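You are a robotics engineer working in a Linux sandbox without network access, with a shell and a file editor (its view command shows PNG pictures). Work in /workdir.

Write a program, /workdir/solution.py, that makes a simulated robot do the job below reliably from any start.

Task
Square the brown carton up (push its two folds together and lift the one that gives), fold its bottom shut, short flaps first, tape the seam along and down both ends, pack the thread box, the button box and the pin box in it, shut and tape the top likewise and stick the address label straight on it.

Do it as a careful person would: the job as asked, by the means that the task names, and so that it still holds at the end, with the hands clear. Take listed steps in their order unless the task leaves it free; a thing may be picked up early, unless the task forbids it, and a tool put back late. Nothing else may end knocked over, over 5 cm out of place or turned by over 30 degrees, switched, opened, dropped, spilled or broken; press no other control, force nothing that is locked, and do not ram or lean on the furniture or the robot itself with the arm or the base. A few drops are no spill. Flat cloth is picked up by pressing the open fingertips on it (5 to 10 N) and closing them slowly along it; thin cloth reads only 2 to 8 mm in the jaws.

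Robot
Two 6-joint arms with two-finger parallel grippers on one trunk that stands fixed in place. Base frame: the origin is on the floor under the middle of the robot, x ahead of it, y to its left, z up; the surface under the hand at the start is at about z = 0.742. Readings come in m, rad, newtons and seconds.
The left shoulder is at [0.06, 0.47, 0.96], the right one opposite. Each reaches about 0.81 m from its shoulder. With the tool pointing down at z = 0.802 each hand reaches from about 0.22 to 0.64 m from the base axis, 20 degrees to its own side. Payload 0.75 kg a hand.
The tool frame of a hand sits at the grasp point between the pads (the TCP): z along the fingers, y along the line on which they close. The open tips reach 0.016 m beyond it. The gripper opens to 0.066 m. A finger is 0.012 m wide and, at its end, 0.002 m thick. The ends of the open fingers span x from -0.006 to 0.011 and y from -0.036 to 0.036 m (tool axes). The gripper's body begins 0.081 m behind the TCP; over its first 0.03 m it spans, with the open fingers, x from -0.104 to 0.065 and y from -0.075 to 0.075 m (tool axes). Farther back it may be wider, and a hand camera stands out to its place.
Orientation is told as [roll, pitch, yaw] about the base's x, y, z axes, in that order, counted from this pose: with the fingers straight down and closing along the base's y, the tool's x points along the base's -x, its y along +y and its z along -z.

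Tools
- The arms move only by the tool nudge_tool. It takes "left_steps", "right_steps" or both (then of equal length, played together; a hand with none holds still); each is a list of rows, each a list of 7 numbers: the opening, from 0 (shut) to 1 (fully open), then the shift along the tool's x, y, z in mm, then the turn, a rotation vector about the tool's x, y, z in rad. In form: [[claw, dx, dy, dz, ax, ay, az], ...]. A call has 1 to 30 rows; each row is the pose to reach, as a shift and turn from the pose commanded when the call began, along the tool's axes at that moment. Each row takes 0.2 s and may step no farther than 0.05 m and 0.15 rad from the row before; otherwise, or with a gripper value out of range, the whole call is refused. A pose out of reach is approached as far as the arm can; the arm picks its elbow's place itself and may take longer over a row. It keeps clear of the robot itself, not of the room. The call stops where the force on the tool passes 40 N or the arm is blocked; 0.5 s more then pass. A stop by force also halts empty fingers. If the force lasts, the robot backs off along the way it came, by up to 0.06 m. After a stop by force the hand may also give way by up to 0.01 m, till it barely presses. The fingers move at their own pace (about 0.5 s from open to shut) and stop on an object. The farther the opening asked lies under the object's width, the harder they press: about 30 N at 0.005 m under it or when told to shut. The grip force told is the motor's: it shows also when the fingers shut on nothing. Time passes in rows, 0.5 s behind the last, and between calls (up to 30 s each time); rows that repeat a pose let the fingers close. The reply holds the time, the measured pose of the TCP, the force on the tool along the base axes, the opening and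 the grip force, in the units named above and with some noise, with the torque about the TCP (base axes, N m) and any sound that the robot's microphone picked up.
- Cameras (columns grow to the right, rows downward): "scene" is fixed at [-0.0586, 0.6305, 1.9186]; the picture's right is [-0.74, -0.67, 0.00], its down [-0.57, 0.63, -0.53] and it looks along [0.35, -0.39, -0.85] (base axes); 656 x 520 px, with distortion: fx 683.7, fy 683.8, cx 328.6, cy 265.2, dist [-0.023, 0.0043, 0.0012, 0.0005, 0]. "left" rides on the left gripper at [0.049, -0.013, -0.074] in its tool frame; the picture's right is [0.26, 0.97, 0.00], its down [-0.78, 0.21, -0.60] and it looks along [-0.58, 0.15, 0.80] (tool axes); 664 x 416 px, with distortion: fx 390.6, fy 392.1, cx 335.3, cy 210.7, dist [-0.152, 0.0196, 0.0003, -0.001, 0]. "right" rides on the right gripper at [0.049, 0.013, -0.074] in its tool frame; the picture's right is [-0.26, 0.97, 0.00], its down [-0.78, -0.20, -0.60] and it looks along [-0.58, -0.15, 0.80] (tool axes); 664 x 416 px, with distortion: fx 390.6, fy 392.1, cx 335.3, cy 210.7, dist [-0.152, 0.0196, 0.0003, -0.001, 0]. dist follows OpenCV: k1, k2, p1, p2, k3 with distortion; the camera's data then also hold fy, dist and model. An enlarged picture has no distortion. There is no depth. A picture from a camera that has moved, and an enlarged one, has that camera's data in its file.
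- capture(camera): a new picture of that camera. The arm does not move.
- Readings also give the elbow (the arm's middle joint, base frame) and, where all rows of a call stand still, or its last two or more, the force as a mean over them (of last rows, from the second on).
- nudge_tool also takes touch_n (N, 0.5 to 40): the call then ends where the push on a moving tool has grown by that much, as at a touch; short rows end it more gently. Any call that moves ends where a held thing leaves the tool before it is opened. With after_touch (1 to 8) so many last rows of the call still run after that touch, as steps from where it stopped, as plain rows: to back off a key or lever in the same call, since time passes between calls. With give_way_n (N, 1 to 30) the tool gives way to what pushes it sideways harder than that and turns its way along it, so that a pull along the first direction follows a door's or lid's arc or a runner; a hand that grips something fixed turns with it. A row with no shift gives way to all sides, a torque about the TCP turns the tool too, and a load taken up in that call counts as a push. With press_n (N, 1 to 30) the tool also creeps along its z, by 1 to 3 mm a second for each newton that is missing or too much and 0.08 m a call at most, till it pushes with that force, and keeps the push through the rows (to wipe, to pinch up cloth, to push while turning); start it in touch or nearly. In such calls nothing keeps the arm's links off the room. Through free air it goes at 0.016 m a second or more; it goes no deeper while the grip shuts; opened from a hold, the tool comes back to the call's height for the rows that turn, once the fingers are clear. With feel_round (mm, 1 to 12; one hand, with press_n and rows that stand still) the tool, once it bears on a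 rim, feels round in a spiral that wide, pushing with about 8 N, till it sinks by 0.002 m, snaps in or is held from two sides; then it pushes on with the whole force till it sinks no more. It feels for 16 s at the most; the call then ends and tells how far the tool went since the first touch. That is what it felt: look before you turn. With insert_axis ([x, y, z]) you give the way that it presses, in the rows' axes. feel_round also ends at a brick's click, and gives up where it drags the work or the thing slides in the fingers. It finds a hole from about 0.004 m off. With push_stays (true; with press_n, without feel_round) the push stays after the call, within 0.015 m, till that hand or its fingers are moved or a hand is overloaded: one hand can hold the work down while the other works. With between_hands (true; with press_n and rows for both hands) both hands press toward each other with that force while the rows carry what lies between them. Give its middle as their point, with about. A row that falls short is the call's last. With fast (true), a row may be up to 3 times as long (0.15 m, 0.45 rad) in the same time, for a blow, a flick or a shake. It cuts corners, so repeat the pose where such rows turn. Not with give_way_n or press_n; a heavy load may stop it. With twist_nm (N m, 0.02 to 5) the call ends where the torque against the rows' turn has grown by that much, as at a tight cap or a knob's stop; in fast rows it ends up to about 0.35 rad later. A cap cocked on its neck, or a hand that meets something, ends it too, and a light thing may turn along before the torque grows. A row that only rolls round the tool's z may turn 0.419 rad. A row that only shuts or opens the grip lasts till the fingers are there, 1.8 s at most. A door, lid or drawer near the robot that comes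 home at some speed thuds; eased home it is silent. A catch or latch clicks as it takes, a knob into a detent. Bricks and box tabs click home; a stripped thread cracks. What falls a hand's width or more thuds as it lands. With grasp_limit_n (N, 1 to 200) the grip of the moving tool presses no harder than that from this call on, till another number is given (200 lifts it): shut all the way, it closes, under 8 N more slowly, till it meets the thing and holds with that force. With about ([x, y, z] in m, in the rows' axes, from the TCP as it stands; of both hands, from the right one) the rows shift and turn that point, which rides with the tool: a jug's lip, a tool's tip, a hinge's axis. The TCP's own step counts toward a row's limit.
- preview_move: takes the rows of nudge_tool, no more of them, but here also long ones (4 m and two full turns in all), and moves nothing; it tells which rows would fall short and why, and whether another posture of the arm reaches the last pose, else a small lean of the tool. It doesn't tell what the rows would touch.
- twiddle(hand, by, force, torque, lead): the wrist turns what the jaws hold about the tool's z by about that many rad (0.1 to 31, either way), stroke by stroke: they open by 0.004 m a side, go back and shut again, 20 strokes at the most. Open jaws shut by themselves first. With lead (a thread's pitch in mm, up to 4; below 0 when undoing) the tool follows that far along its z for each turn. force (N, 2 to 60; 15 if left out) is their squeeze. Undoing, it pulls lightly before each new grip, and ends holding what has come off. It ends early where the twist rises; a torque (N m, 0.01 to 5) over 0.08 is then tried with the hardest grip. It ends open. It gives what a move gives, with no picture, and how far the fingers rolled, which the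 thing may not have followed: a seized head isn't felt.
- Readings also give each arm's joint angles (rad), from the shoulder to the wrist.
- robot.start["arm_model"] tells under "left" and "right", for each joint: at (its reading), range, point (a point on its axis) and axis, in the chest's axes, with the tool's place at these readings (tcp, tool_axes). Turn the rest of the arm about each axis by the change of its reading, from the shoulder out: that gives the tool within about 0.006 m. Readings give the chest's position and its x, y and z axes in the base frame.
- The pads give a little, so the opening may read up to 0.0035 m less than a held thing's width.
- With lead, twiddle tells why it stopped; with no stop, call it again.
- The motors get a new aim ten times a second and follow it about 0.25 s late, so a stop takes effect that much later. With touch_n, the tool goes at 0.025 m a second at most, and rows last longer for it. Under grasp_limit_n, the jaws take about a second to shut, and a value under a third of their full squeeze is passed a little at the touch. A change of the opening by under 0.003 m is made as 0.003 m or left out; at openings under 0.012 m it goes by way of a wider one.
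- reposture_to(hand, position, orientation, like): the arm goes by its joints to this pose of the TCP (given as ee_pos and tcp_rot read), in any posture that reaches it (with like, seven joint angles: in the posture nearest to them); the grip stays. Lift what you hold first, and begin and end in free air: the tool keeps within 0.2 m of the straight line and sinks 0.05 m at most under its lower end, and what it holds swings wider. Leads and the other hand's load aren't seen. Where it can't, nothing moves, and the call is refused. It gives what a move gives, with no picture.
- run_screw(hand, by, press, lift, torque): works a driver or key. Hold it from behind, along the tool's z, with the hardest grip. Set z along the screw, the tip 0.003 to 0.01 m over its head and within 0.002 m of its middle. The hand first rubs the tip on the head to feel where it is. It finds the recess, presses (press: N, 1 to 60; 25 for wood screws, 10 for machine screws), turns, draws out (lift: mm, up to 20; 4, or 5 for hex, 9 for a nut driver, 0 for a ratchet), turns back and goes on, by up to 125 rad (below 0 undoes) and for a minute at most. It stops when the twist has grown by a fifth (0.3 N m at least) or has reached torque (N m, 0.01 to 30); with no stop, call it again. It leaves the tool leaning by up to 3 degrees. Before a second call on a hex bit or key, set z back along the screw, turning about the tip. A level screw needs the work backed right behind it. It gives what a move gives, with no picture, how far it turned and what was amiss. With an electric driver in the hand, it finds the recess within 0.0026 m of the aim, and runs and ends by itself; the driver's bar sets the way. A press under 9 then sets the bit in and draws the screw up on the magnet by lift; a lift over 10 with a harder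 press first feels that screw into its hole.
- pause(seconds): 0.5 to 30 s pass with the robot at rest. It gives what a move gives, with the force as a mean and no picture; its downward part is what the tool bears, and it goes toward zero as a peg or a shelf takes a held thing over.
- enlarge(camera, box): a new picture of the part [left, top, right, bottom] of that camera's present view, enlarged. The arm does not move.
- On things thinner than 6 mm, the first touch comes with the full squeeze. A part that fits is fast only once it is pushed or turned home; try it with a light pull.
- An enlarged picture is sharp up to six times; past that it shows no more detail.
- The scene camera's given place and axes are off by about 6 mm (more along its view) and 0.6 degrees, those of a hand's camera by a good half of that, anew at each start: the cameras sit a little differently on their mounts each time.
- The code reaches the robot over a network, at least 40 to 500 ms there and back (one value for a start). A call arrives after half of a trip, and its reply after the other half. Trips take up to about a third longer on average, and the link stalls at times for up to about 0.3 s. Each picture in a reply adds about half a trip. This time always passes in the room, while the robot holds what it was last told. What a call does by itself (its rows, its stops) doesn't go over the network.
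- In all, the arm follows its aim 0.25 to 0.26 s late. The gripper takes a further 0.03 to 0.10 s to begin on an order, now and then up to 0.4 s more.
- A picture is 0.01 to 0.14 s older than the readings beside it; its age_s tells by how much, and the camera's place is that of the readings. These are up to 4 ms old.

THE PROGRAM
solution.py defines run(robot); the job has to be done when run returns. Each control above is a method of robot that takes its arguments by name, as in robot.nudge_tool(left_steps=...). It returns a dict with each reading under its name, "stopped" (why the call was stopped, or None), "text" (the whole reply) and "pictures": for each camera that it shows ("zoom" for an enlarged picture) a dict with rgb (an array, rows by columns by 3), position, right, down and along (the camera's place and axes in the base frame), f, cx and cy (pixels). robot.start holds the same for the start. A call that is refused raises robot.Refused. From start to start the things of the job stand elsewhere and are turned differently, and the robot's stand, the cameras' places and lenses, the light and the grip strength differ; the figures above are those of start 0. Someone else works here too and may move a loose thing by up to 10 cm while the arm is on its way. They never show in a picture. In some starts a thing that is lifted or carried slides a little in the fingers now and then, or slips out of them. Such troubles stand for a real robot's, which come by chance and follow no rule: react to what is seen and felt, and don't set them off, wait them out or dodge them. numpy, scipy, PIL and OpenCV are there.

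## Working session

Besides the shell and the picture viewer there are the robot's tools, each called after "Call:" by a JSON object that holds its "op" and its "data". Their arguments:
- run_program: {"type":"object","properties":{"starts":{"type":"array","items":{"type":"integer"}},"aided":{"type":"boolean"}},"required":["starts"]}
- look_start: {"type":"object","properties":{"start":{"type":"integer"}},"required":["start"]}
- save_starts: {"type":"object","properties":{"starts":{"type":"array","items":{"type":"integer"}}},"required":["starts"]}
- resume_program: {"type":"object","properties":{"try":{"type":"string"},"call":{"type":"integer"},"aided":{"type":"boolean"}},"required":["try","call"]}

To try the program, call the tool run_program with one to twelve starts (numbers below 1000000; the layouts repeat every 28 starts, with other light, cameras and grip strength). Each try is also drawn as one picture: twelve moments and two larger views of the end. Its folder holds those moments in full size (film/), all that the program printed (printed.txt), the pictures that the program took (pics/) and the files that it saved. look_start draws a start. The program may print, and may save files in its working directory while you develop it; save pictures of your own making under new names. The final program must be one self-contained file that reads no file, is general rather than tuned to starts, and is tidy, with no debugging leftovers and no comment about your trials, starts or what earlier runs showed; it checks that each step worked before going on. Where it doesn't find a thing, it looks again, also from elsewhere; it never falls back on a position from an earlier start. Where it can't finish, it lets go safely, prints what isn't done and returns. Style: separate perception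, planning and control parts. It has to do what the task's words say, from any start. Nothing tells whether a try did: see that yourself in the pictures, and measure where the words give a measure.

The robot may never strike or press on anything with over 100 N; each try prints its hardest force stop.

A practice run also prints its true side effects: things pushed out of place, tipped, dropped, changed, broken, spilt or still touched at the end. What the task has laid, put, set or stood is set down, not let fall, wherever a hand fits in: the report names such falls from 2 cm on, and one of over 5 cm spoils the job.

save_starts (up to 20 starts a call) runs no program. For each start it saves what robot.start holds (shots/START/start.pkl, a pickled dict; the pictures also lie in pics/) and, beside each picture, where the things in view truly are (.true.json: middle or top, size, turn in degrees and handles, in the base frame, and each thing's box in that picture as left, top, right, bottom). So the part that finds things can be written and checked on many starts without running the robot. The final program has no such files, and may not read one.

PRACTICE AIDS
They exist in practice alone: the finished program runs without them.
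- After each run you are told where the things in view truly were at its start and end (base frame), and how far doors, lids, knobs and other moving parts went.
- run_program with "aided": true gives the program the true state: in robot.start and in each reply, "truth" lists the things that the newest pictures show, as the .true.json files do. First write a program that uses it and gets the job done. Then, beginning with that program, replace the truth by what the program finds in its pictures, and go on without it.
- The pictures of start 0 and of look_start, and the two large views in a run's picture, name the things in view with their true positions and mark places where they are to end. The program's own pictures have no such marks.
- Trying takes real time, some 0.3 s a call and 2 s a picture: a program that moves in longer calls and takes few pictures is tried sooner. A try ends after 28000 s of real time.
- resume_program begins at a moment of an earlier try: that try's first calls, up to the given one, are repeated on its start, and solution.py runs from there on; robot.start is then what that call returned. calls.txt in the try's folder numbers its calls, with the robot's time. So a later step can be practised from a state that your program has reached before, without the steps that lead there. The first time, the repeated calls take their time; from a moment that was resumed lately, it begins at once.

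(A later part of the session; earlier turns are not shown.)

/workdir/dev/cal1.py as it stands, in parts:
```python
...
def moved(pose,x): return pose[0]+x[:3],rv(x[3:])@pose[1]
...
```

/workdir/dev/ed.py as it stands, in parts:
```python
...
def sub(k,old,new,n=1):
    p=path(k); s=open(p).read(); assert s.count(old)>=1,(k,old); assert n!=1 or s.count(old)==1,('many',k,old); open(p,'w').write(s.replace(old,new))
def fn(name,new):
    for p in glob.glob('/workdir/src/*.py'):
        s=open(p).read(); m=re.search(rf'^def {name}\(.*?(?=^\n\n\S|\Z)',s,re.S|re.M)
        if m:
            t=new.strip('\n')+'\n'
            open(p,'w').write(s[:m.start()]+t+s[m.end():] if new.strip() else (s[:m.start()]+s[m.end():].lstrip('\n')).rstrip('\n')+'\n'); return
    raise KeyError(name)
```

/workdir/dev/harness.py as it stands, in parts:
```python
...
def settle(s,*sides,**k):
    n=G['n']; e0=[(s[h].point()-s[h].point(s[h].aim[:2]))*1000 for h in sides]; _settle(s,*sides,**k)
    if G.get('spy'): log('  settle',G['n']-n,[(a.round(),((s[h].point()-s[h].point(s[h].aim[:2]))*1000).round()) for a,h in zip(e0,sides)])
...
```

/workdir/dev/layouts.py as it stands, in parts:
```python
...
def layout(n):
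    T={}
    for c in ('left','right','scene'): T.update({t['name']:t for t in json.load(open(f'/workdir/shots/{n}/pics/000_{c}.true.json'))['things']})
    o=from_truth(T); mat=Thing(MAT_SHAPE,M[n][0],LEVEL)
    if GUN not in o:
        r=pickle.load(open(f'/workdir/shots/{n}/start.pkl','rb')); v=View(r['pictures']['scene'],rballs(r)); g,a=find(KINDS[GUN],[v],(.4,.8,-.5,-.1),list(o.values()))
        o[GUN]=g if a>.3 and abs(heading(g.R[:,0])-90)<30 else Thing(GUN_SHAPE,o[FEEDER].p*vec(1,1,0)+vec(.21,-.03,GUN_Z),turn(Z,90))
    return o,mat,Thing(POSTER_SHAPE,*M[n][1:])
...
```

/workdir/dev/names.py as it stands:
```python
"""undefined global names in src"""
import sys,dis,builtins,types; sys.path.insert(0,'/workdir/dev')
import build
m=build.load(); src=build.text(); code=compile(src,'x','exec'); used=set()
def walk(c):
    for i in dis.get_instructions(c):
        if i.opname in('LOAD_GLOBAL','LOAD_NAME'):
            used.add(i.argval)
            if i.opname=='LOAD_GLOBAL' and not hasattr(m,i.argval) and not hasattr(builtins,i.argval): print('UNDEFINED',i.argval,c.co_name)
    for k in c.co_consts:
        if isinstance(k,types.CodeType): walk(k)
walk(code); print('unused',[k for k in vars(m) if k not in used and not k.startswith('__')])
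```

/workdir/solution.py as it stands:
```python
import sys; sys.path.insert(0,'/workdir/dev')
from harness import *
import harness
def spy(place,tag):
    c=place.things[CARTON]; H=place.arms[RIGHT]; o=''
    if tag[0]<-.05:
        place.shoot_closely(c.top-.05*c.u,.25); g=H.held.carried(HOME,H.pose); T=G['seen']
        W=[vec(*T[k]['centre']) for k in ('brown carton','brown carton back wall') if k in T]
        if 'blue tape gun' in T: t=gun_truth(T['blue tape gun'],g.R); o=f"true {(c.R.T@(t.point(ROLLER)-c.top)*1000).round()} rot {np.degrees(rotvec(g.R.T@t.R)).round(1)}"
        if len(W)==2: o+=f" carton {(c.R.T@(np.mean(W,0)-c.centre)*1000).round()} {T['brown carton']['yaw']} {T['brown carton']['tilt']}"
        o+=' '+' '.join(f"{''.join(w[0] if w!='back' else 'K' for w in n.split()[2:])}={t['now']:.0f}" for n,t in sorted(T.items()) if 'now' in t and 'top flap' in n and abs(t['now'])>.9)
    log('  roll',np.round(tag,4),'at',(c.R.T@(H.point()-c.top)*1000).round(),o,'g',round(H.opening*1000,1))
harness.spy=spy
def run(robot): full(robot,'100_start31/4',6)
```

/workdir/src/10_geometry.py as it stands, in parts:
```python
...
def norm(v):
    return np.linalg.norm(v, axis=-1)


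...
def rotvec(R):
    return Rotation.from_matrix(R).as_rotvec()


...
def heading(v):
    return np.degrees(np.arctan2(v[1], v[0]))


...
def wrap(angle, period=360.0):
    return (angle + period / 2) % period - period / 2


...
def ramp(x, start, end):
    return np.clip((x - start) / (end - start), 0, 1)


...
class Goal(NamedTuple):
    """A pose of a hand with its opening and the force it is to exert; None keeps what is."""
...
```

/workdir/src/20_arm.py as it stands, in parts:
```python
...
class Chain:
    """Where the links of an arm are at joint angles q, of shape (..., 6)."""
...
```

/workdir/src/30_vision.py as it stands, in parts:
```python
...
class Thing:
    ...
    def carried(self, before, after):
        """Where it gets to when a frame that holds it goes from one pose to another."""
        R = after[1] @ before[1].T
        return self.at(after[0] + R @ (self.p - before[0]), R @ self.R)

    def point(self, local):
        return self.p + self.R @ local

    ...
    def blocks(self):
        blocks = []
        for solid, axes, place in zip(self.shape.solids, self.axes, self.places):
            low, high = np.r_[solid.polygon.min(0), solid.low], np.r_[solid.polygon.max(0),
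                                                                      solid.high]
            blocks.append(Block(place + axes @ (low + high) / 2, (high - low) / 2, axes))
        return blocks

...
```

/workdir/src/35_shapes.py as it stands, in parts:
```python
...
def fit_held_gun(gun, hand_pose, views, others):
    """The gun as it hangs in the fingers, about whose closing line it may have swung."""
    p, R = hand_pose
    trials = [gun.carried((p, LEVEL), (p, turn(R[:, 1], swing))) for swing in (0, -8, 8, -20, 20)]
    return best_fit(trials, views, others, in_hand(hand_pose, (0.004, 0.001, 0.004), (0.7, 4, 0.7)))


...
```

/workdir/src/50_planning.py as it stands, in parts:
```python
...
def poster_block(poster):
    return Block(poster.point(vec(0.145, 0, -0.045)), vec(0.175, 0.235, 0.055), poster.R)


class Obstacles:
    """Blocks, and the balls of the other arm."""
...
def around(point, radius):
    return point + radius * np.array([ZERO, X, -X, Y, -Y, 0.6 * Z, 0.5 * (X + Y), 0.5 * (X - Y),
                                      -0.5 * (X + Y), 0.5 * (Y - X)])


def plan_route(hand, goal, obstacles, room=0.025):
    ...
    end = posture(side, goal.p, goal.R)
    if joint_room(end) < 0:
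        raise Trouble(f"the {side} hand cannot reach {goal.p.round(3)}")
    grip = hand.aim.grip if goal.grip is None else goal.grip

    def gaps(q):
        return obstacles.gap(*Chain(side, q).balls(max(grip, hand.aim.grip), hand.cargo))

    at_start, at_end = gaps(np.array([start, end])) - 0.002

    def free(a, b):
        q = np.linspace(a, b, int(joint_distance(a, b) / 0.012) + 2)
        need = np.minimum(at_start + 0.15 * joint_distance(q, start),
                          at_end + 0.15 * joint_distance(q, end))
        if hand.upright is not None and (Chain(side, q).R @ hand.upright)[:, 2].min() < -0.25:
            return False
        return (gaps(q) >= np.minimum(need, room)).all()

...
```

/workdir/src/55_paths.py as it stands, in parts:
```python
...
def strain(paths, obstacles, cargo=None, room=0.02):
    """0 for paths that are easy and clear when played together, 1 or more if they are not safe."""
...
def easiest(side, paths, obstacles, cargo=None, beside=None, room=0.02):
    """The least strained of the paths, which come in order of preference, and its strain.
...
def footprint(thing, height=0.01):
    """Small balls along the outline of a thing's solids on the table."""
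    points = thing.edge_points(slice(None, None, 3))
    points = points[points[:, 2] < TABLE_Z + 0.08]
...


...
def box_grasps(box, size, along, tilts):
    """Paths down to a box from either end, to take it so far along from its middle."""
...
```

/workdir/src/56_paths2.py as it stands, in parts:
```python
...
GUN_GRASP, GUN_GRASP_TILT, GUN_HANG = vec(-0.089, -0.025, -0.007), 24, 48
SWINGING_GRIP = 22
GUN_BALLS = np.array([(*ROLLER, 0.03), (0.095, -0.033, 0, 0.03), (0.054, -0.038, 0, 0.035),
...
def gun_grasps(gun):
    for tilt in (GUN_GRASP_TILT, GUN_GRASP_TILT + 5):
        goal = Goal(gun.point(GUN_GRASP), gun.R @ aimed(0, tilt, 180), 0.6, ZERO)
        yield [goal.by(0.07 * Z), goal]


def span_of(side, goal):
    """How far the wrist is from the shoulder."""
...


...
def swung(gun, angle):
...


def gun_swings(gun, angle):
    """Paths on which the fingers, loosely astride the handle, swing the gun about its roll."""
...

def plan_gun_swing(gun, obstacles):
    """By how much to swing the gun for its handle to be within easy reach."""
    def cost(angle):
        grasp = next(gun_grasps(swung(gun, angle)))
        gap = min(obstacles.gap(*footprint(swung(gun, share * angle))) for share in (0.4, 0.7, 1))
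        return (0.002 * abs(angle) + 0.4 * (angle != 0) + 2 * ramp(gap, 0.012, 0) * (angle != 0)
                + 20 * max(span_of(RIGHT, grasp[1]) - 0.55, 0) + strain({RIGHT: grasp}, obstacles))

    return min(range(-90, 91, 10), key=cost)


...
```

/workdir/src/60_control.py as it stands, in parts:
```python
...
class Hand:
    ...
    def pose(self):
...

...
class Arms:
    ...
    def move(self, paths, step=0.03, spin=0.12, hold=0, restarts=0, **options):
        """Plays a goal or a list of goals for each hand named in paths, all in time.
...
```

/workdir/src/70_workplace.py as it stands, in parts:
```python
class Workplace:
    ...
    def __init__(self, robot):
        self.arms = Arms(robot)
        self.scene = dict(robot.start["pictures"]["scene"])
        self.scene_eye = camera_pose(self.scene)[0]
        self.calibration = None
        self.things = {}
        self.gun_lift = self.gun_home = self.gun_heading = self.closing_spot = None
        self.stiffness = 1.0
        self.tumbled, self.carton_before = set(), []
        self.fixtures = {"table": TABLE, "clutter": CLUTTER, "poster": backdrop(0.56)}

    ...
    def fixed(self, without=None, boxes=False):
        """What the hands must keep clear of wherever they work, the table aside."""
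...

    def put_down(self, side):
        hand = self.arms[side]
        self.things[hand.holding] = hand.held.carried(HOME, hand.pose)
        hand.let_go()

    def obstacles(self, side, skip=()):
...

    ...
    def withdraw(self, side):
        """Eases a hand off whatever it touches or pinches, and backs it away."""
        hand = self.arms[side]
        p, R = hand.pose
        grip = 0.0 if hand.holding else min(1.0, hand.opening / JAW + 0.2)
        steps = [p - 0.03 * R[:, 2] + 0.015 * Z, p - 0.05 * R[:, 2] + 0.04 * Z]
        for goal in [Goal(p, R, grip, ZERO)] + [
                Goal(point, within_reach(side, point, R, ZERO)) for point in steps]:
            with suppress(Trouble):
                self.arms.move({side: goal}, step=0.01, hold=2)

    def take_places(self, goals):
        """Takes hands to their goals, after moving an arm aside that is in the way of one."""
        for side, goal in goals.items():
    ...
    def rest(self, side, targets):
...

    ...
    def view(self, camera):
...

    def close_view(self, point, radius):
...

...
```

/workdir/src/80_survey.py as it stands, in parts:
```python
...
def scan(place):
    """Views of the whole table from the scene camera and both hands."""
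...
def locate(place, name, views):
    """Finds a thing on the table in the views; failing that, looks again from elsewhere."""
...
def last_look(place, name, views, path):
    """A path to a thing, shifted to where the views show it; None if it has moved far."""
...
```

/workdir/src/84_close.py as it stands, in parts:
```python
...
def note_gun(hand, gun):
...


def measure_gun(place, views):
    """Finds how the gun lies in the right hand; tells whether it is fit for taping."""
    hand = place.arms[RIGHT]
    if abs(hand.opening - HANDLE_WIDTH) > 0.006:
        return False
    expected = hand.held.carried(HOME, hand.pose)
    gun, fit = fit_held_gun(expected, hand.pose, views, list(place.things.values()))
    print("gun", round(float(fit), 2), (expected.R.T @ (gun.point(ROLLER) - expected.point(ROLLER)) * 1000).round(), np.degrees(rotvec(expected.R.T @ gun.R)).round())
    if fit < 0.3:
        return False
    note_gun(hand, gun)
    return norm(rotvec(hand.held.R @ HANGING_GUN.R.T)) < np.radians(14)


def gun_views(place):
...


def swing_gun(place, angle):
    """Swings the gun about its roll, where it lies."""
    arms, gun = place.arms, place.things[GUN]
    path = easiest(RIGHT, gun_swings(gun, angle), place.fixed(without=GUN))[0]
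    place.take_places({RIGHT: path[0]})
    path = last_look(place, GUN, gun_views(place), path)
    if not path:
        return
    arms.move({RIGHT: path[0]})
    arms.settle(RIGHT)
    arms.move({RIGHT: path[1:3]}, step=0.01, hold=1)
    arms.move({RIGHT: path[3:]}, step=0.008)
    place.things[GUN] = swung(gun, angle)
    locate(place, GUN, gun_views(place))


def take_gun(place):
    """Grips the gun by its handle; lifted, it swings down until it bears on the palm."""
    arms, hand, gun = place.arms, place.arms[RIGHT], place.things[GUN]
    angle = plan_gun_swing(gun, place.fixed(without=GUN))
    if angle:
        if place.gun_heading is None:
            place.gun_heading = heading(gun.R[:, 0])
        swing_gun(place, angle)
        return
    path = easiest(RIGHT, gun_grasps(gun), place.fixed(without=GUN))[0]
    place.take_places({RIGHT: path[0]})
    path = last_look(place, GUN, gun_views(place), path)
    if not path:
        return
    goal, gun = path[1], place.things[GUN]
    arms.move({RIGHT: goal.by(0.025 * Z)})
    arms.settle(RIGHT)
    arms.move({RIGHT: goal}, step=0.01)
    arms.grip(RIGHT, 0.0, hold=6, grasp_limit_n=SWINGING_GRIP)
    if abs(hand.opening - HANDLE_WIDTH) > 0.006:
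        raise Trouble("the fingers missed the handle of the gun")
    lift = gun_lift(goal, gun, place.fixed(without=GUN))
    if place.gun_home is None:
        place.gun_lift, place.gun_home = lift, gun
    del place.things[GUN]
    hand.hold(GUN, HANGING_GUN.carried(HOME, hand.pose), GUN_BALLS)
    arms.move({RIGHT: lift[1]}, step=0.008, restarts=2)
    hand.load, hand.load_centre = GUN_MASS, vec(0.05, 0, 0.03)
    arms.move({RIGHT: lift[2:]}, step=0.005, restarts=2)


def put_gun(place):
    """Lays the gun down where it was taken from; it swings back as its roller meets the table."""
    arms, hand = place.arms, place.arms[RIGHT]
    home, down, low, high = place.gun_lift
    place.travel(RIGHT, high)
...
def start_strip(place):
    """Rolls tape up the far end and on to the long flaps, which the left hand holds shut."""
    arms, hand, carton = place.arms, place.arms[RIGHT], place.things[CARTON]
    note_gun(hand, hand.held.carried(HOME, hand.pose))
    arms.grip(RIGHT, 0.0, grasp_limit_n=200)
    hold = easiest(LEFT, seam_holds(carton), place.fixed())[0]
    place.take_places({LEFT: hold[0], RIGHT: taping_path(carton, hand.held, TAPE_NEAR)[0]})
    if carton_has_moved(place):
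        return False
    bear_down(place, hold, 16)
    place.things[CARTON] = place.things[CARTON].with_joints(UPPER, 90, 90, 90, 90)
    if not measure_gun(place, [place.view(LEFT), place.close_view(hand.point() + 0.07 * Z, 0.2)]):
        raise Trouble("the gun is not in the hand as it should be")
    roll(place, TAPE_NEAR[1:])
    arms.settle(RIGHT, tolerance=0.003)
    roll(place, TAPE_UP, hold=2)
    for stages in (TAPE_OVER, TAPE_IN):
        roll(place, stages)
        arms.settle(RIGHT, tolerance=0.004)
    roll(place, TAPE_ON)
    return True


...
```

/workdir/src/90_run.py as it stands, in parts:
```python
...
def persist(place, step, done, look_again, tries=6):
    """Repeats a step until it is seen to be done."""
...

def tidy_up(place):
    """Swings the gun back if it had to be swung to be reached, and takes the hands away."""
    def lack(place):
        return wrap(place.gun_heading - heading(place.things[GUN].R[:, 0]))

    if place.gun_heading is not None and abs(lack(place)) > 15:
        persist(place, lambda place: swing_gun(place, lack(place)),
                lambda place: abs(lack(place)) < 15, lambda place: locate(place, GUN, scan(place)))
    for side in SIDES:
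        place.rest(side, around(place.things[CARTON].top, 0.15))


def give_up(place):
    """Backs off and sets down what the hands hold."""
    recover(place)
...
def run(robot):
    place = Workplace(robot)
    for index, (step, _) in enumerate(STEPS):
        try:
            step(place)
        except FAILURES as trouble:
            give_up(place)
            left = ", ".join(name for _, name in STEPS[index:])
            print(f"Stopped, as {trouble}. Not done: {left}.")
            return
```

View /workdir/view/a.png

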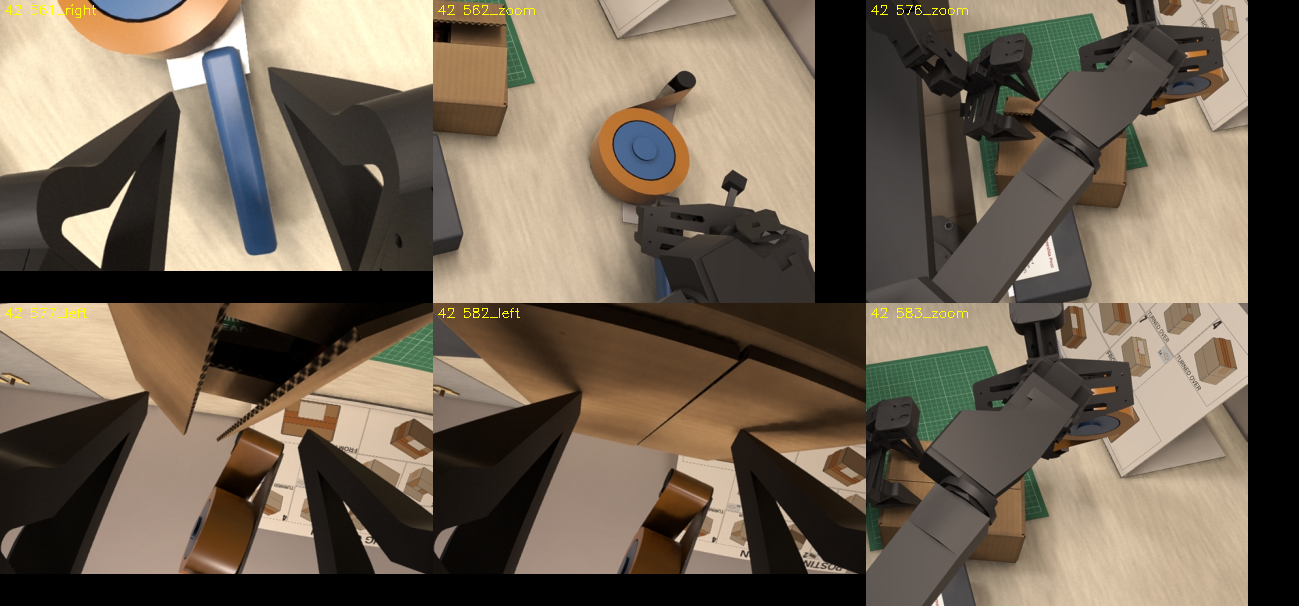

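```bash
cd /workdir && sed -n 1,75p src/55*; cat dev/ed.py; cat dev/layouts.py | head -40
```

```text
# ======================================================================================
# Planning: the paths of the hands for each step, and the places to work at
# ======================================================================================

def strain(paths, obstacles, cargo=None, room=0.02):
    """0 for paths that are easy and clear when played together, 1 or more if they are not safe."""
    margins, balls = [], []
    for side, path in paths.items():
        q = joint_path(side, np.array([goal.p for goal in path]),
                       np.array([goal.R for goal in path]))
        if np.isnan(q).any():
            return 20.0
        balls.append(Chain(side, q).balls(max(goal.grip for goal in path), cargo))
        margins += [joint_room(q).min() / 0.15, (q[:, 2].min() - 0.4) / 0.25,
                    (np.abs(q[:, 4]).min() - 0.08) / 0.22, obstacles.gap(*balls[-1]).min() / room]
    if len(balls) == 2:
        margins.append((gap_between(*balls).min() + 0.004) / 0.015)
    return min(20.0, (np.maximum(1 - np.array(margins), 0) ** 2).sum())


def both(pairs):
    """Turns a list of goals for both hands into a path for each hand."""
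    return {side: [pair[side] for pair in pairs] for side in SIDES}


def easiest(side, paths, obstacles, cargo=None, beside=None, room=0.02):
    """The least strained of the paths, which come in order of preference, and its strain.

    beside is the path that the other hand follows at the same time.
    """
    best, least, other = None, np.inf, {OTHER[side]: beside} if beside else {}
    for rank, path in enumerate(paths):
        if 0.02 * rank >= least:
            break
        cost = strain({side: path, **other}, obstacles, cargo, room) + 0.02 * rank
        if cost < least:
            best, least = path, cost
    return best, least


def footprint(thing, height=0.01):
    """Small balls along the outline of a thing's solids on the table."""
    points = thing.edge_points(slice(None, None, 3))
    points = points[points[:, 2] < TABLE_Z + 0.08]
    return np.c_[points[:, :2], np.full(len(points), TABLE_Z + height)], np.zeros(len(points))


def glide(a, b, share):
    """The thing a on its way to the place of b, turning about its middle."""
    middle = a.R.T @ (a.edge_points(slice(None)).mean(0) - a.p)
    R = rot(share * rotvec(b.R @ a.R.T)) @ a.R
    return a.at(a.point(middle) + share * (b.point(middle) - a.point(middle)) - R @ middle, R)


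# ---- sliding, squaring and standing up the carton ----

CLOSING_PLACE, PACKING_PLACE = vec(0.41, -0.04, -30), vec(0.41, 0.05, -105)
TIP_RISES = ((0.0015, 0.006), (0.0025, 0.007), (0.0005, 0.005))
PRISING = ((5, 0), (9, 0.003), (12, 0.007), (12, 0.02), (12, 0.035))
WAIST_TORQUE = 9.3
OPENING = ((25, 0, 12, 24), (32, 0, 10, 28), (40, 0, 8, 32), (55, 0, 6, 38), (70, 0, 5, 40))
OVERFOLDING = ((85, 12, 4, 40), (100, 25, 4, 40), (115, 40, 4, 40), (128, 53, 4, 40),
               (138, 63, 4, 40))
STANDING_ENTRY = ((0.105, 25), (0.067, 20), (0.037, 10), (0, 0))
AWAY = (85, 0, 0, 44, 0.03)
LAYING_BACK = ((125, 50, 3, 40), (112, 30, 2, 42), (102, 15, 1, 46), (96, 4, 0, 48), (90, 0, 0, 46))


def at_folds(carton, corner, lift, squeeze, tilt, out=0.0):
    """Both hands' shut tips at the folds, as the carton opens and rolls up by the angle lift."""
    u = carton.u
    pivot = carton.p + LENGTH / 2 * u + 0.012 * carton.R[:, 2]
    arms = {LEFT: LENGTH * blend(-u, Z, lift) - (0.003 + out) * u - CARD * Z,
            RIGHT: WIDTH * blend(u, Z, corner - lift) + (0.003 + out) * u - 0.002 * Z}
    push = squeeze * unit(arms[RIGHT] - arms[LEFT])
"""sub(file, old, new); fn(file, name, newsrc) replaces a top-level def"""
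import re,glob
def path(k): return glob.glob(f'/workdir/src/{k}*.py')[0]
def sub(k,old,new,n=1):
    p=path(k); s=open(p).read(); assert s.count(old)>=1,(k,old); assert n!=1 or s.count(old)==1,('many',k,old); open(p,'w').write(s.replace(old,new))
def fn(name,new):
    for p in glob.glob('/workdir/src/*.py'):
        s=open(p).read(); m=re.search(rf'^def {name}\(.*?(?=^\n\n\S|\Z)',s,re.S|re.M)
        if m:
            t=new.strip('\n')+'\n'
            open(p,'w').write(s[:m.start()]+t+s[m.end():] if new.strip() else (s[:m.start()]+s[m.end():].lstrip('\n')).rstrip('\n')+'\n'); return
    raise KeyError(name)
import sys; sys.path.insert(0,'/workdir/dev')
from vis import *
M=pickle.load(open('/workdir/dev/mats.pkl','rb'))
def from_truth(T):
    o={}
    if 'brown carton' in T: t=T['brown carton']; o[CARTON]=lying_carton(*t['centre'][:2],t['yaw'])
    for k in BOX_SIZES:
        if k in T: o[k]=Thing(BOX_SHAPES[k],vec(*T[k]['centre']),turn(Z,T[k]['yaw']))
    if 'address label' in T: t=T['address label']; o[FEEDER]=Thing(FEEDER_SHAPE,vec(*t['centre'][:2],LABEL_Z),turn(Z,t['yaw']+90))
    if 'blue tape gun' in T: t=T['blue tape gun']; R=turn(Z,t['yaw']); o[GUN]=Thing(GUN_SHAPE,vec(*t['centre'])+R@vec(.037,.0075,0),R)
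    return o
def layout(n):
    T={}
    for c in ('left','right','scene'): T.update({t['name']:t for t in json.load(open(f'/workdir/shots/{n}/pics/000_{c}.true.json'))['things']})
    o=from_truth(T); mat=Thing(MAT_SHAPE,M[n][0],LEVEL)
    if GUN not in o:
        r=pickle.load(open(f'/workdir/shots/{n}/start.pkl','rb')); v=View(r['pictures']['scene'],rballs(r)); g,a=find(KINDS[GUN],[v],(.4,.8,-.5,-.1),list(o.values()))
        o[GUN]=g if a>.3 and abs(heading(g.R[:,0])-90)<30 else Thing(GUN_SHAPE,o[FEEDER].p*vec(1,1,0)+vec(.21,-.03,GUN_Z),turn(Z,90))
    return o,mat,Thing(POSTER_SHAPE,*M[n][1:])
def fixed_blocks(o,poster): return STAND+[poster_block(poster)]+o[GUN].blocks()+o[FEEDER].blocks()
```

```bash
cd /workdir && cat src/82* src/86*
```

```text
def take_box(place, name, along, tilts):
    """Grips a box with the left hand and lifts it off the table."""
    arms, hand = place.arms, place.arms[LEFT]
    for _ in range(6):
        size = box_extent(name, place.things[name])
        path, _ = easiest(LEFT, box_grasps(place.things[name], size, along, tilts),
                          Obstacles(place.blocks(("table", "mat", name))))
        place.travel(LEFT, path[0])
        path = last_look(place, name, [place.view(LEFT), place.close_view(path[1].p, 0.12)], path)
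        if not path:
            continue
        above, goal = path
        arms.move({LEFT: goal.by(0.03 * Z)})
        arms.settle(LEFT)
        arms.move({LEFT: goal}, step=0.01)
        arms.grip(LEFT, 0.0, hold=6, grasp_limit_n=12)
        gripped = hand.pose
        with suppress(Stopped):
            arms.move({LEFT: goal.by(0.018 * Z, grip=0.0)}, step=0.008)
        arms.grip(LEFT, 0.0, hold=2)
        if abs(hand.opening - size[1]) < 0.005:
            hand.hold(name, place.things.pop(name).carried(gripped, hand.pose), box_balls(name))
            return
        if hand.opening > 0.012:
            arms.move({LEFT: [goal.by(grip=0.0), goal, goal]}, step=0.008)
        arms.move({LEFT: above}, step=0.015)
        place.tumbled.add(name)
    raise Trouble(f"the {name} could not be picked up")


def set_box_down(place, keep_clear):
    """Sets the box in the left hand down on the table, away from the given balls."""
    arms, hand = place.arms, place.arms[LEFT]
    name = hand.holding
    goal = plan_parking(hand, keep_clear, Obstacles(place.blocks(("table", "mat"))),
                        place.things["mat"])
    place.travel(LEFT, goal.by(0.018 * Z), room=0.004)
    arms.move({LEFT: goal.by(0.001 * Z)}, step=0.008)
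    arms.grip(LEFT, 1.0)
    place.put_down(LEFT)
    arms.shift(LEFT, 0.07 * Z)
    locate(place, name, [place.view(LEFT), place.close_view(goal.p, 0.12)])


def carton_views(place, radius=0.25):
    middle = place.things[CARTON].edge_points(slice(None)).mean(0)
    return [place.close_view(middle, radius)] + [place.view(side) for side in SIDES]


def slide_flat(place, target):
    """Presses on the flat carton with both hands and slides it toward the target."""
    arms, carton = place.arms, place.things[CARTON]
    paths, end = plan_slide(carton, target, place.fixed(boxes=True), 6)
    for side in SIDES:
        place.rest(side, around(carton.p, 0.2))
    for side, path in paths.items():
        place.travel(side, path[0].by(0.05 * Z, push=ZERO))
    if has_moved(place, CARTON, carton_views(place), 0.01):
        return
    arms.move({side: [path[0].by(0.012 * Z, push=ZERO), path[0]] for side, path in paths.items()},
              step=0.012)
    arms.move(paths, step=0.012, hold=2)
    arms.move({side: [path[-1].by(up * Z, push=ZERO) for up in (0, 0.08)]
               for side, path in paths.items()})
    for side in SIDES:
        place.rest(side, around(carton.p, 0.2))
    place.things[CARTON] = end
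    locate(place, CARTON, carton_views(place))


def lay_out(place):
    """Makes room, and slides the flat carton to where both hands can get at its folds."""
    mat = place.things["mat"]
    for _ in range(14):
        carton = place.things[CARTON]
        target = plan_flat_place(carton, place.fixed(), mat)
        costs = [flat_place_cost(spot, place.fixed(), mat) for spot in (carton, target)]
        print("lay out", carton.p.round(3), heading(carton.u), target.p.round(3), heading(target.u), costs)
        if costs[0] < costs[1] + 0.25:
            target = carton
        needed = room_needed(carton, target)
        in_the_way = [name for name in BOX_SIZES if name in place.things
                      and Obstacles(place.things[name].blocks()).gap(*needed) < 0.008]
        if place.arms[LEFT].holding:
            set_box_down(place, needed)
        elif in_the_way:
            name = max(in_the_way, key=lambda name: place.things[name].p[1])
            take_box(place, name, 0.0, (0, 10, 20))
            set_box_down(place, needed)
        elif target is carton:
            return
        else:
            slide_flat(place, target)
    raise Trouble("the flat carton could not be slid to a place with room to square it up")


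def track(place, views, loose=(), guesses=()):
    """Follows the opened carton in the views; tells whether they leave no doubt of it."""
    carton, fit = track_carton([place.things[CARTON], *guesses], views, place.others(CARTON), loose)
    print("track", carton.centre.round(3), round(heading(carton.u)), carton.joints[:5].round(), round(float(fit), 2))
    if fit > 0.35:
        place.things[CARTON] = carton
    return fit > 0.35


def spot_carton(place, guesses=()):
    """Finds the opened carton anywhere in the scene camera's view, before the hands move."""
    carton, fit = search_carton([place.things[CARTON], *guesses], place.view("scene"),
                                place.others(CARTON))
    print("spot", carton.centre.round(3), round(heading(carton.u)), carton.R[2, 2].round(1), round(float(fit), 2))
    if fit > 0.3:
        place.things[CARTON] = carton


def inspect(place, loose=(), guesses=()):
    """Looks at the opened carton with the scene camera and each free hand; gives the views."""
    for ahead, aside in ((0.35, 0.5), (0.8, 0.15), (0.0, 0.9)):
        centre = place.things[CARTON].centre
        views = [place.look(side, centre, 0.15, vec(ahead, sign * aside, -1), 0.34)
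                 for side, sign in zip(SIDES, (-1, 1)) if not place.arms[side].holding]
        views.insert(0, place.close_view(centre, 0.26))
        if track(place, views, loose, guesses):
            return views
        spot_carton(place, guesses)
    raise Trouble("the carton does not look as it should")


def carton_has_moved(place, tolerance=0.004):
    """A last look, with the hands in their places, at whether the carton is where it was."""
    before = place.things[CARTON]
    if not track(place, carton_views(place, 0.26)):
        inspect(place)
        return True
    return apart(before, place.things[CARTON]) > tolerance


def feel_for_folds(place, rises):
    """Sets the shut tips against the folds of the flat carton, so high above the mat."""
    arms, carton = place.arms, place.things[CARTON]
    spots = {side: beside_fold(side, carton, place.things["mat"]) for side in SIDES}
    arms.move({side: goal.by(0.011 * Z) for side, (goal, _) in spots.items()})
    arms.settle(*SIDES)
    folds, heights = at_folds(carton, 2, 0, 0, 24, -0.002), {}
    for side, (goal, ground) in spots.items():
        touch = arms.feel(side, -Z)
        if touch is None or abs(touch[2] - goal.p[2]) > 0.006:
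            raise Trouble("a hand did not come down on the table beside its fold")
        heights[side] = touch[2] + MAT_Z - ground + rises[side]
        arms.move({side: Goal(vec(*goal.p[:2], heights[side] + 0.002))})
    arms.move({side: Goal(vec(*folds[side].p[:2], heights[side])) for side in SIDES}, step=0.003)
    for side in SIDES:
        arms.level(side, heights[side])


def prise_open(place, rises):
    """Pushes the folds of the flat carton together and lifts the one that gives.

    The push grows until the folds come nearer; gives how much stiffer than usual they are.
    """
    arms, carton = place.arms, place.things[CARTON]
    feel_for_folds(place, rises)
    left, right, u = arms[LEFT].aim, arms[RIGHT].aim, carton.u
    stages = [{LEFT: left.by(push=squeeze * u), RIGHT: right.by(lift * Z, push=-squeeze * u)}
              for squeeze, lift in PRISING]
    arms.move(both(stages[:1]), hold=1)
    span = norm(arms[RIGHT].tips - arms[LEFT].tips)
    if abs(span - LENGTH - WIDTH) < 0.012:
        arms.move(both(stages[1:]), step=0.002)
        for squeeze in np.arange(PRISING[-1][0], min(hardest_squeeze(carton), 24), 2):
            goals = at_folds(carton, OPENING[0][0], 0, squeeze, OPENING[0][3])
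            goals[LEFT] = left.by(push=goals[LEFT].push)
            arms.move(goals, step=0.003, hold=2)
            closer = span - norm(arms[RIGHT].tips - arms[LEFT].tips)
            print("prise", squeeze, round(span, 4), round(closer, 4))
            if closer > 0.025:
                break
            if closer > 0.0058:
                return (squeeze / PRISING[-1][0]) ** 0.7
    arms.move(both([stages[0], {LEFT: left, RIGHT: right}]), step=0.006)
    raise Trouble("the fold did not give")


def square_up(place, rises):
    """Opens the carton past square, so that it springs back to square."""
    arms, carton = place.arms, place.things[CARTON]
    flat = carton.corner_angle < 12
    stages = [stage for stage in OPENING[1:] + OVERFOLDING if stage[0] > carton.corner_angle]
    tilt = 24 if flat else stages[0][3]
    ready = at_folds(carton, carton.corner_angle, 0, 0, tilt, 0.007 if flat else 0.02)
    place.take_places({side: goal.by(0.05 * Z) for side, goal in ready.items()})
    if has_moved(place, CARTON, carton_views(place)) if flat else carton_has_moved(place):
        return
    if flat:
        place.stiffness = prise_open(place, rises)
    else:
        arms.move(both([ready, at_folds(carton, carton.corner_angle, 0, 3, tilt)]), step=0.008)
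    arms.move(both([at_folds(carton, corner, lift, place.stiffness * squeeze, tilt)
                    for corner, lift, squeeze, tilt in stages]), step=0.008)
    arms.wait(10)
    arms.move(both([at_folds(carton, *stage) for stage in LAYING_BACK]), step=0.008)
    away = at_folds(carton, *AWAY)
    arms.move({side: [goal.by(0.01 * Z), goal.by(0.06 * Z)] for side, goal in away.items()},
              step=0.015)
    place.things[CARTON] = carton.with_joints(0, 88)
    inspect(place, loose=(0,))


def closing_place(place, top):
    return plan_closing_place(place.fixed(boxes=True), place.fixed(without=GUN),
                              place.things["mat"], top)


def stand_up(place):
    """Takes the lying carton by its upper wall and stands it on its top flaps."""
    arms, hand, carton = place.arms, place.arms[LEFT], place.things[CARTON]
    target, path, _ = plan_standing_up(carton, closing_place(place, False),
                                       place.fixed(boxes=True), place.things["mat"])
    entry, carrying = path[:len(STANDING_ENTRY)], path[len(STANDING_ENTRY):]
    place.rest(RIGHT, around(target.top, 0.15))
    place.travel(LEFT, entry[0])
    if carton_has_moved(place, 0.006):
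        return
    arms.settle(LEFT)
    arms.move({LEFT: entry[1:]}, step=0.015)
    arms.grip(LEFT, 0.0, grasp_limit_n=200)
    standing, place.carton_before = target.with_joints(0, carton.corner_angle), [carton]
    place.things[CARTON] = standing.at(standing.p + target.centre - standing.centre)
    arms.move({LEFT: carrying[:-1]}, step=0.02, restarts=1)
    if hand.pose[0][2] - hand.aim.p[2] < 0.008:
        arms.settle(LEFT)
    arms.lower(LEFT, carrying[-1])
    arms.grip(LEFT, 0.4)
    p, R = carrying[-1][:2]
    arms.move({LEFT: [Goal(point, within_reach(LEFT, point, turn(target.v, -lean) @ R, ZERO))
                      for point, lean in ((p + max(0.04, hand.aim.p[2] - p[2]) * Z, 14),
                                          (p + 0.11 * Z, 28))]})
    spot_carton(place, [carton])
    inspect(place, loose=(0,), guesses=[carton])
    place.carton_before = []
def turn_over(place):
    """Squeezes the carton between two opposite upright edges and turns it about that diagonal."""
    arms, carton = place.arms, place.things[CARTON]
    target = plan_packing_place(place.fixed(boxes=True), place.things["mat"], carton)
    stages = turning_over(carton, target)
    place.take_places({side: at_edge(side, *stages[0], out=0.045) for side in SIDES})
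    if carton_has_moved(place):
        return
    arms.move(edge_paths(stages[:1], out=0.012))
    arms.settle(*SIDES)
    arms.move(edge_paths(stages[:1]), step=0.004)
    arms.move(edge_paths(stages[:1], 9), hold=2)
    place.things[CARTON], place.carton_before = target, [carton]
    arms.move(edge_paths(stages, 9), step=0.012, spin=0.07, restarts=2)
    arms.move(edge_paths(stages[-1:]), step=0.01)
    arms.move(edge_paths(stages[-1:], out=0.05), step=0.01)
    spot_carton(place, [carton])
    inspect(place, guesses=[carton])
    place.carton_before = []


def pack(place, name):
    """Takes a box by one end, lowers it into the carton until it nears the floor and lets go."""
    arms, hand = place.arms, place.arms[LEFT]
    if not hand.holding:
        place.rest(RIGHT, around(place.things[CARTON].top, 0.15))
        take_box(place, name, BOX_SIZES[name][0] / 2 - 0.018, range(PACKING[name][1], 22, 4))
        arms.shift(LEFT, 0.04 * Z, step=0.015)
    way_in, way_out = packing_path(place.things[CARTON], hand.held, name)
    place.travel(LEFT, way_in[0])
    if carton_has_moved(place):
        return
    arms.settle(LEFT)
    arms.move({LEFT: way_in[1:3]}, step=0.02)
    arms.move({LEFT: way_in[3:]}, step=0.008, spin=0.06)
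    arms.grip(LEFT, min(1.0, (hand.opening + 0.012) / JAW))
    hand.let_go()
    arms.move({LEFT: way_out}, step=0.02)


def is_packed(place, name):
    """Looks into the carton for a box that is neither on the table nor in the hand."""
    if name in place.things or place.arms[LEFT].holding:
        return False
    carton = place.things[CARTON]
    for side, lean in ((LEFT, 0.22 * carton.v), (RIGHT, 0.3 * X), (LEFT, 0.4 * Y), (LEFT, ZERO)):
        share = share_in_carton(carton, name, place.look(side, carton.centre, 0.08, lean - Z, 0.28))
        print("in carton", name, share)
        if share > 0.1:
            return True
    find_lost(place, [name])
    return False


def draw_along(place, target):
    """Pinches the near short flap of the open carton and draws the carton to the target."""
    arms, carton = place.arms, place.things[CARTON]
    above, *path = easiest(LEFT, turning_paths(carton, target), place.fixed())[0]
    place.rest(RIGHT, around(target.top, 0.15))
    place.travel(LEFT, above)
    if carton_has_moved(place):
        return
    arms.settle(LEFT)
    arms.move({LEFT: path[0]}, step=0.015)
    arms.grip(LEFT, 0.0, hold=4, grasp_limit_n=200)
    arms.move({LEFT: [goal.by(0.004 * Z, grip=0.0) for goal in path] + [path[-1].by(grip=0.0)]},
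              step=0.012, spin=0.06)
    arms.grip(LEFT, 0.6)
    arms.shift(LEFT, -0.08 * path[-1].R[:, 2])
    place.things[CARTON] = glide(carton, target, 1)
    inspect(place)


def take_label(place):
    """Pinches the label's free end and peels it off the feeder."""
    arms, hand, feeder = place.arms, place.arms[RIGHT], place.things[FEEDER]
    place.things[FEEDER] = Thing(FEEDER_SHAPE, feeder.p, feeder.R)
    path, _ = easiest(RIGHT, label_grasps(feeder), place.fixed(without=FEEDER), room=0.008)
    place.take_places({RIGHT: path[0]})
    path = last_look(place, FEEDER, [place.view(RIGHT), place.close_view(path[1].p, 0.14)], path)
    if not path:
        return
    scooping, peeling = path[:len(LABEL_SCOOPING)], path[len(LABEL_SCOOPING):]
    for goal in scooping[:2]:
        arms.move({RIGHT: goal}, step=0.01, grasp_limit_n=200)
        arms.settle(RIGHT)
    arms.move({RIGHT: scooping[2:]}, step=0.004, hold=1)
    arms.move({RIGHT: peeling[0]}, hold=4)
    arms.move({RIGHT: peeling[1:]}, step=0.005)
    hand.hold(LABEL, PINCHED_LABEL.carried(HOME, hand.pose), LABEL_BALLS)
    feeder = place.things[FEEDER]
    place.things[FEEDER] = Thing(BARE_FEEDER_SHAPE, feeder.p, feeder.R)


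def lay_label(place):
    """Lays the label on the carton; the left hand holds it while the right lets go, and dabs it."""
    arms, hand, carton = place.arms, place.arms[RIGHT], place.things[CARTON]
    place.take_places({RIGHT: label_path(carton, hand.held, LABEL_LAYING)[0]})
    expected = hand.held.carried(HOME, hand.pose)
    views = [place.look(LEFT, expected.p, 0.06, vec(0.1, -0.6, -1), 0.22),
             place.close_view(expected.p, 0.12)]
    label, fit = fit_held_label(expected, hand.pose, views, list(place.things.values()))
    print("label", fit, (expected.R.T @ (label.p - expected.p)).round(4), np.degrees(rotvec(expected.R.T @ label.R)).round(1))
    if fit < 0.4:
        hand.let_go()
        raise Trouble("the label is not in the hand")
    hand.hold(LABEL, label, LABEL_BALLS)
    if carton_has_moved(place):
        return
    carton, held = place.things[CARTON], hand.held
    path = label_path(carton, held, LABEL_LAYING)
    arms.move({RIGHT: path[0]}, step=0.01)
    arms.settle(RIGHT)
    arms.move({RIGHT: path[1:]}, step=0.006, spin=0.06)
    hand.let_go()
    place.things[LABEL] = laid_label(carton)
    dabs = [easiest(LEFT, dabbing_paths(carton, along), place.fixed())[0] for along in LABEL_DABS]
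    place.travel(LEFT, dabs[0][0], room=0.012)
    bear_down(place, dabs[0], 12)
    leave = label_path(carton, held, LABEL_LEAVING, 0.15)
    arms.move({RIGHT: leave[0]}, step=0.004, hold=3)
    arms.move({RIGHT: leave[1:]}, step=0.004)
    lift_off(place)
    for dab in dabs[1:]:
        arms.move({LEFT: dab[0]})
        bear_down(place, dab, 8)
        lift_off(place)


def label_is_on(place):
    """Looks whether the label lies flat and straight on the top of the carton."""
    top = place.things[CARTON].top
    place.rest(RIGHT, around(top, 0.15))
    views = [place.look(LEFT, place.things[LABEL].p, 0.07, -Z, 0.24)]
    place.rest(LEFT, around(top, 0.15))
    views.insert(0, place.close_view(top, 0.2))
    del place.things[LABEL]
    if not track(place, views):
        views = inspect(place)
    carton = place.things[CARTON].with_joints(UPPER, 90, 90, 90, 90)
    label, fit = best_fit([laid_label(carton)], views, [carton])
    place.things[LABEL] = label
    print("label on", fit, carton.R.T @ (label.p - carton.top), heading(label.R[:, 0]) - heading(carton.u))
    return fit > 0.5 and norm(label.R[:, 0] - carton.u) < np.radians(8)
```

```bash
cd /workdir && cp -r src bak/src_h && cat > /tmp/e.py <<'EOF'
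import sys; sys.path.insert(0,'/workdir/dev')
from ed import *
# route limit
sub('50','''    at_start, at_end = gaps(np.array([start, end])) - 0.002
''','''    def uprightness(q):
        return np.ones(len(q)) if hand.upright is None else (Chain(side, q).R @ hand.upright)[:, 2]

    at_start, at_end = gaps(np.array([start, end])) - 0.002
    least_upright = min(-0.25, uprightness(np.array([start, end])).min() - 0.05)
''')
sub('50','''        if hand.upright is not None and (Chain(side, q).R @ hand.upright)[:, 2].min() < -0.25:
            return False
        return (gaps(q) >= np.minimum(need, room)).all()''','''        return uprightness(q).min() > least_upright and (gaps(q) >= np.minimum(need, room)).all()''')
# withdraw once
sub('70','''        p, R = hand.pose
        grip = 0.0 if''','''        p, R = hand.pose
        if norm(p - self.withdrawn_to[side]) < 0.005:
            return
        grip = 0.0 if''')
sub('70','''                self.arms.move({side: goal}, step=0.01, hold=2)
''','''                self.arms.move({side: goal}, step=0.01, hold=2)
        if norm(hand.pose[0] - p) > 0.04:
            self.withdrawn_to[side] = hand.pose[0]
''')
sub('70','''        self.stiffness = 1.0
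''','''        self.stiffness, self.withdrawn_to = 1.0, dict.fromkeys(SIDES, ZERO)
''')
sub('70','''    def put_down(self, side):''','''    def beside(self, name):
        """Everything that stands round a thing on the table."""
        return Obstacles(self.blocks(("table", "mat", LABEL, name)))

    def put_down(self, side):''')
sub('82','''Obstacles(place.blocks(("table", "mat", name))))''','''place.beside(name))''')
sub('82','''Obstacles(place.blocks(("table", "mat"))),
                        place.things["mat"])''','''place.beside(name), place.things["mat"])''')
sub('82','''        path, _ = easiest(LEFT, box_grasps(place.things[name], size, along, tilts),
                          place.beside(name))
''','''        paths = box_grasps(place.things[name], size, along, tilts)
        path = easiest(LEFT, paths, place.beside(name))[0]
''')
# gun
sub('56','SWINGING_GRIP = 22','GUN_GRASP_RISE, SWINGING_GRIPS = 0.004, (22, 17, 13)')
sub('56','Goal(gun.point(GUN_GRASP), gun.R','Goal(gun.point(GUN_GRASP) + GUN_GRASP_RISE * Z, gun.R')
fn('plan_gun_swing','''
def swing_cost(gun, angle, obstacles):
    """0 if the gun sweeps clear of other things, 2 or more if it runs into one."""
    gap = min(obstacles.gap(*footprint(swung(gun, share * angle))) for share in (0.4, 0.7, 1))
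    return 2 * ramp(gap, 0.012, 0) if angle else 0.0


def plan_gun_swing(gun, obstacles, neighbours):
    """By how much to swing the gun for its handle to be within easy reach."""
    def cost(angle):
        grasp = next(gun_grasps(swung(gun, angle)))
        return (0.002 * abs(angle) + 0.4 * (angle != 0) + swing_cost(gun, angle, neighbours)
                + 20 * max(span_of(RIGHT, grasp[1]) - 0.55, 0) + strain({RIGHT: grasp}, obstacles))

    return min(range(-90, 91, 10), key=cost)


def plan_swing_back(gun, angle, obstacles, neighbours):
    """As much of a swing as is clear and within reach."""
    return next((part for part in np.linspace(angle, 0, 6)
                 if swing_cost(gun, part, neighbours) < 1
                 and easiest(RIGHT, gun_swings(gun, part), obstacles)[1] < 3), 0.0)
''')
fn('measure_gun','''
def measure_gun(place, camera):
    """Finds how the gun lies in the right hand.

    Gives by how many degrees that is off from hanging against the palm; NaN if it isn't seen.
    """
    hand = place.arms[RIGHT]
    expected = hand.held.carried(HOME, hand.pose)
    views = [place.view(camera), place.close_view(expected.p, 0.2)]
    gun, fit = fit_held_gun(expected, hand.pose, views, list(place.things.values()))
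    print("gun", round(float(fit), 2), (expected.R.T @ (gun.point(ROLLER) - expected.point(ROLLER)) * 1000).round(), np.degrees(rotvec(expected.R.T @ gun.R)).round())
    if fit < 0.3 or abs(hand.opening - HANDLE_WIDTH) > 0.006:
        return np.nan
    note_gun(hand, gun)
    return np.degrees(norm(rotvec(hand.held.R @ HANGING_GUN.R.T)))
''')
fn('swing_gun','''
def reach_for_gun(place, paths):
    """Takes the right hand to the start of the easiest path; gives that, unless the gun moved."""
    path = easiest(RIGHT, paths, place.fixed(without=GUN))[0]
    place.take_places({RIGHT: path[0]})
    path = last_look(place, GUN, gun_views(place), path)
    if path and place.gun_heading is None:
        place.gun_heading = heading(place.things[GUN].R[:, 0])
    return path


def swing_gun(place, angle):
    """Swings the gun about its roll, where it lies."""
    arms, path = place.arms, reach_for_gun(place, gun_swings(place.things[GUN], angle))
    if not path:
        return
    arms.move({RIGHT: path[0]})
    arms.settle(RIGHT)
    arms.move({RIGHT: path[1:3]}, step=0.01, hold=1)
    arms.move({RIGHT: path[3:]}, step=0.008)
    place.things[GUN] = swung(place.things[GUN], angle)
    locate(place, GUN, gun_views(place))
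''')
sub('84','''    angle = plan_gun_swing(gun, place.fixed(without=GUN))
    if angle:
        if place.gun_heading is None:
            place.gun_heading = heading(gun.R[:, 0])
        swing_gun(place, angle)
        return
    path = easiest(RIGHT, gun_grasps(gun), place.fixed(without=GUN))[0]
    place.take_places({RIGHT: path[0]})
    path = last_look(place, GUN, gun_views(place), path)
''','''    angle = plan_gun_swing(gun, place.fixed(without=GUN), place.beside(GUN))
    if angle:
        swing_gun(place, angle)
        return
    path = reach_for_gun(place, gun_grasps(gun))
''')
sub('84','grasp_limit_n=SWINGING_GRIP)','grasp_limit_n=SWINGING_GRIPS[0])')
sub('84','''    arms.move({RIGHT: lift[2:]}, step=0.005, restarts=2)
''','''    arms.move({RIGHT: lift[2:]}, step=0.005, restarts=2)
    for grip in SWINGING_GRIPS:
        arms.grip(RIGHT, 0.0, hold=4, grasp_limit_n=grip)
        if not measure_gun(place, RIGHT) > 9:
            return
    put_gun(place)
''')
sub('84','''    if not measure_gun(place, [place.view(LEFT), place.close_view(hand.point() + 0.07 * Z, 0.2)]):''','''    if not measure_gun(place, LEFT) < 14:''')
fn('tidy_up','''
def tidy_up(place):
    """Swings the gun back to how it lay, as far as there is room, and takes the hands away."""
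    def swing(place):
        gun = place.things[GUN]
        lack = wrap(place.gun_heading - heading(gun.R[:, 0]))
        return plan_swing_back(gun, lack, place.fixed(without=GUN), place.beside(GUN))

    if abs(swing(place)) > 15:
        persist(place, lambda place: swing_gun(place, swing(place)),
                lambda place: abs(swing(place)) < 15, lambda place: locate(place, GUN, scan(place)))
    for side in SIDES:
        place.rest(side, around(place.things[CARTON].top, 0.15))
''')
sub('90','''            print(f"Stopped, as {trouble}. Not done: {left}.")
            return
''','''            print(f"Stopped, as {trouble}. Not done: {left}.")
            return
    print("The carton is packed, taped and labelled.")
''')
EOF
python3 /tmp/e.py && python3 dev/names.py; cat dev/build.py; cat > /tmp/t.py <<'EOF'
import sys; sys.path.insert(0,'/workdir/dev')
from layouts import *
for n in range(28):
    o,mat,poster=layout(n)
    fx=Obstacles(STAND+[poster_block(poster)]+o[FEEDER].blocks())
    a=plan_gun_swing(o[GUN],fx,fx)
    g=swung(o[GUN],a)
    print(n,o[GUN].p[:2].round(2),round(heading(o[GUN].R[:,0])),a,'back',plan_swing_back(g,-a,fx,fx), round(easiest(RIGHT,gun_swings(g,-a),fx)[1],2) if a else '', round(swing_cost(g,-a,fx),2))
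EOF
python3 /tmp/t.py
```

```text
unused ['run']
"""concatenates src/*.py; 'load()' execs them with true file names; the final text has no dev prints"""
import glob,types,sys,re
def files(): return sorted(glob.glob('/workdir/src/*.py'))
def text(): return '\n\n\n'.join(open(f).read().strip('\n') for f in files())+'\n'
def final(): return re.sub(r'^ +print\("[a-z ]+", .*\n','',text(),flags=re.M)
def load(name='sol'):
    m=types.ModuleType(name); sys.modules[name]=m
    for f in files(): exec(compile(open(f).read(),f,'exec'),m.__dict__)
    return m
if __name__=='__main__': open('/workdir/solution.py','w').write(final())
0 [ 0.54 -0.27] 93 0 back 0.0  0.0
1 [ 0.55 -0.23] 83 0 back 0.0  0.0
2 [ 0.59 -0.33] 73 0 back 0.0  0.0
3 [ 0.53 -0.32] 97 0 back 0.0  0.0
4 [ 0.6  -0.36] 90 0 back 0.0  0.0
5 [ 0.56 -0.31] 90 0 back 0.0  0.0
6 [ 0.54 -0.22] 94 0 back 0.0  0.0
7 [ 0.69 -0.3 ] 103 -60 back 60.0 0.17 0.0
8 [ 0.73 -0.29] 86 -50 back 50.0 0.09 0.0
9 [ 0.54 -0.27] 94 0 back 0.0  0.0
10 [ 0.52 -0.26] 90 0 back 0.0  0.0
11 [ 0.53 -0.28] 90 0 back 0.0  0.0
12 [ 0.52 -0.36] 90 0 back 0.0  0.0
13 [ 0.55 -0.22] 90 0 back 0.0  0.0
14 [ 0.64 -0.18] 82 -20 back 20.0 0.0 0.0
15 [ 0.55 -0.38] 110 -10 back 10.0 0.0 0.0
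16 [ 0.58 -0.26] 92 0 back 0.0  0.0
17 [ 0.6 -0.2] 107 -30 back 30.0 0.0 0.0
18 [ 0.52 -0.31] 90 0 back 0.0  0.0
19 [ 0.59 -0.27] 87 0 back 0.0  0.0
20 [ 0.54 -0.27] 90 0 back 0.0  0.0
21 [ 0.62 -0.3 ] 90 -20 back 20.0 0.0 0.0
22 [ 0.54 -0.27] 95 0 back 0.0  0.0
23 [ 0.54 -0.32] 93 0 back 0.0  0.0
24 [ 0.66 -0.3 ] 94 -30 back 30.0 0.01 0.0
25 [ 0.58 -0.35] 90 0 back 0.0  0.0
26 [ 0.54 -0.34] 76 0 back 0.0  0.0
27 [ 0.57 -0.26] 103 -10 back 10.0 0.0 0.0
```

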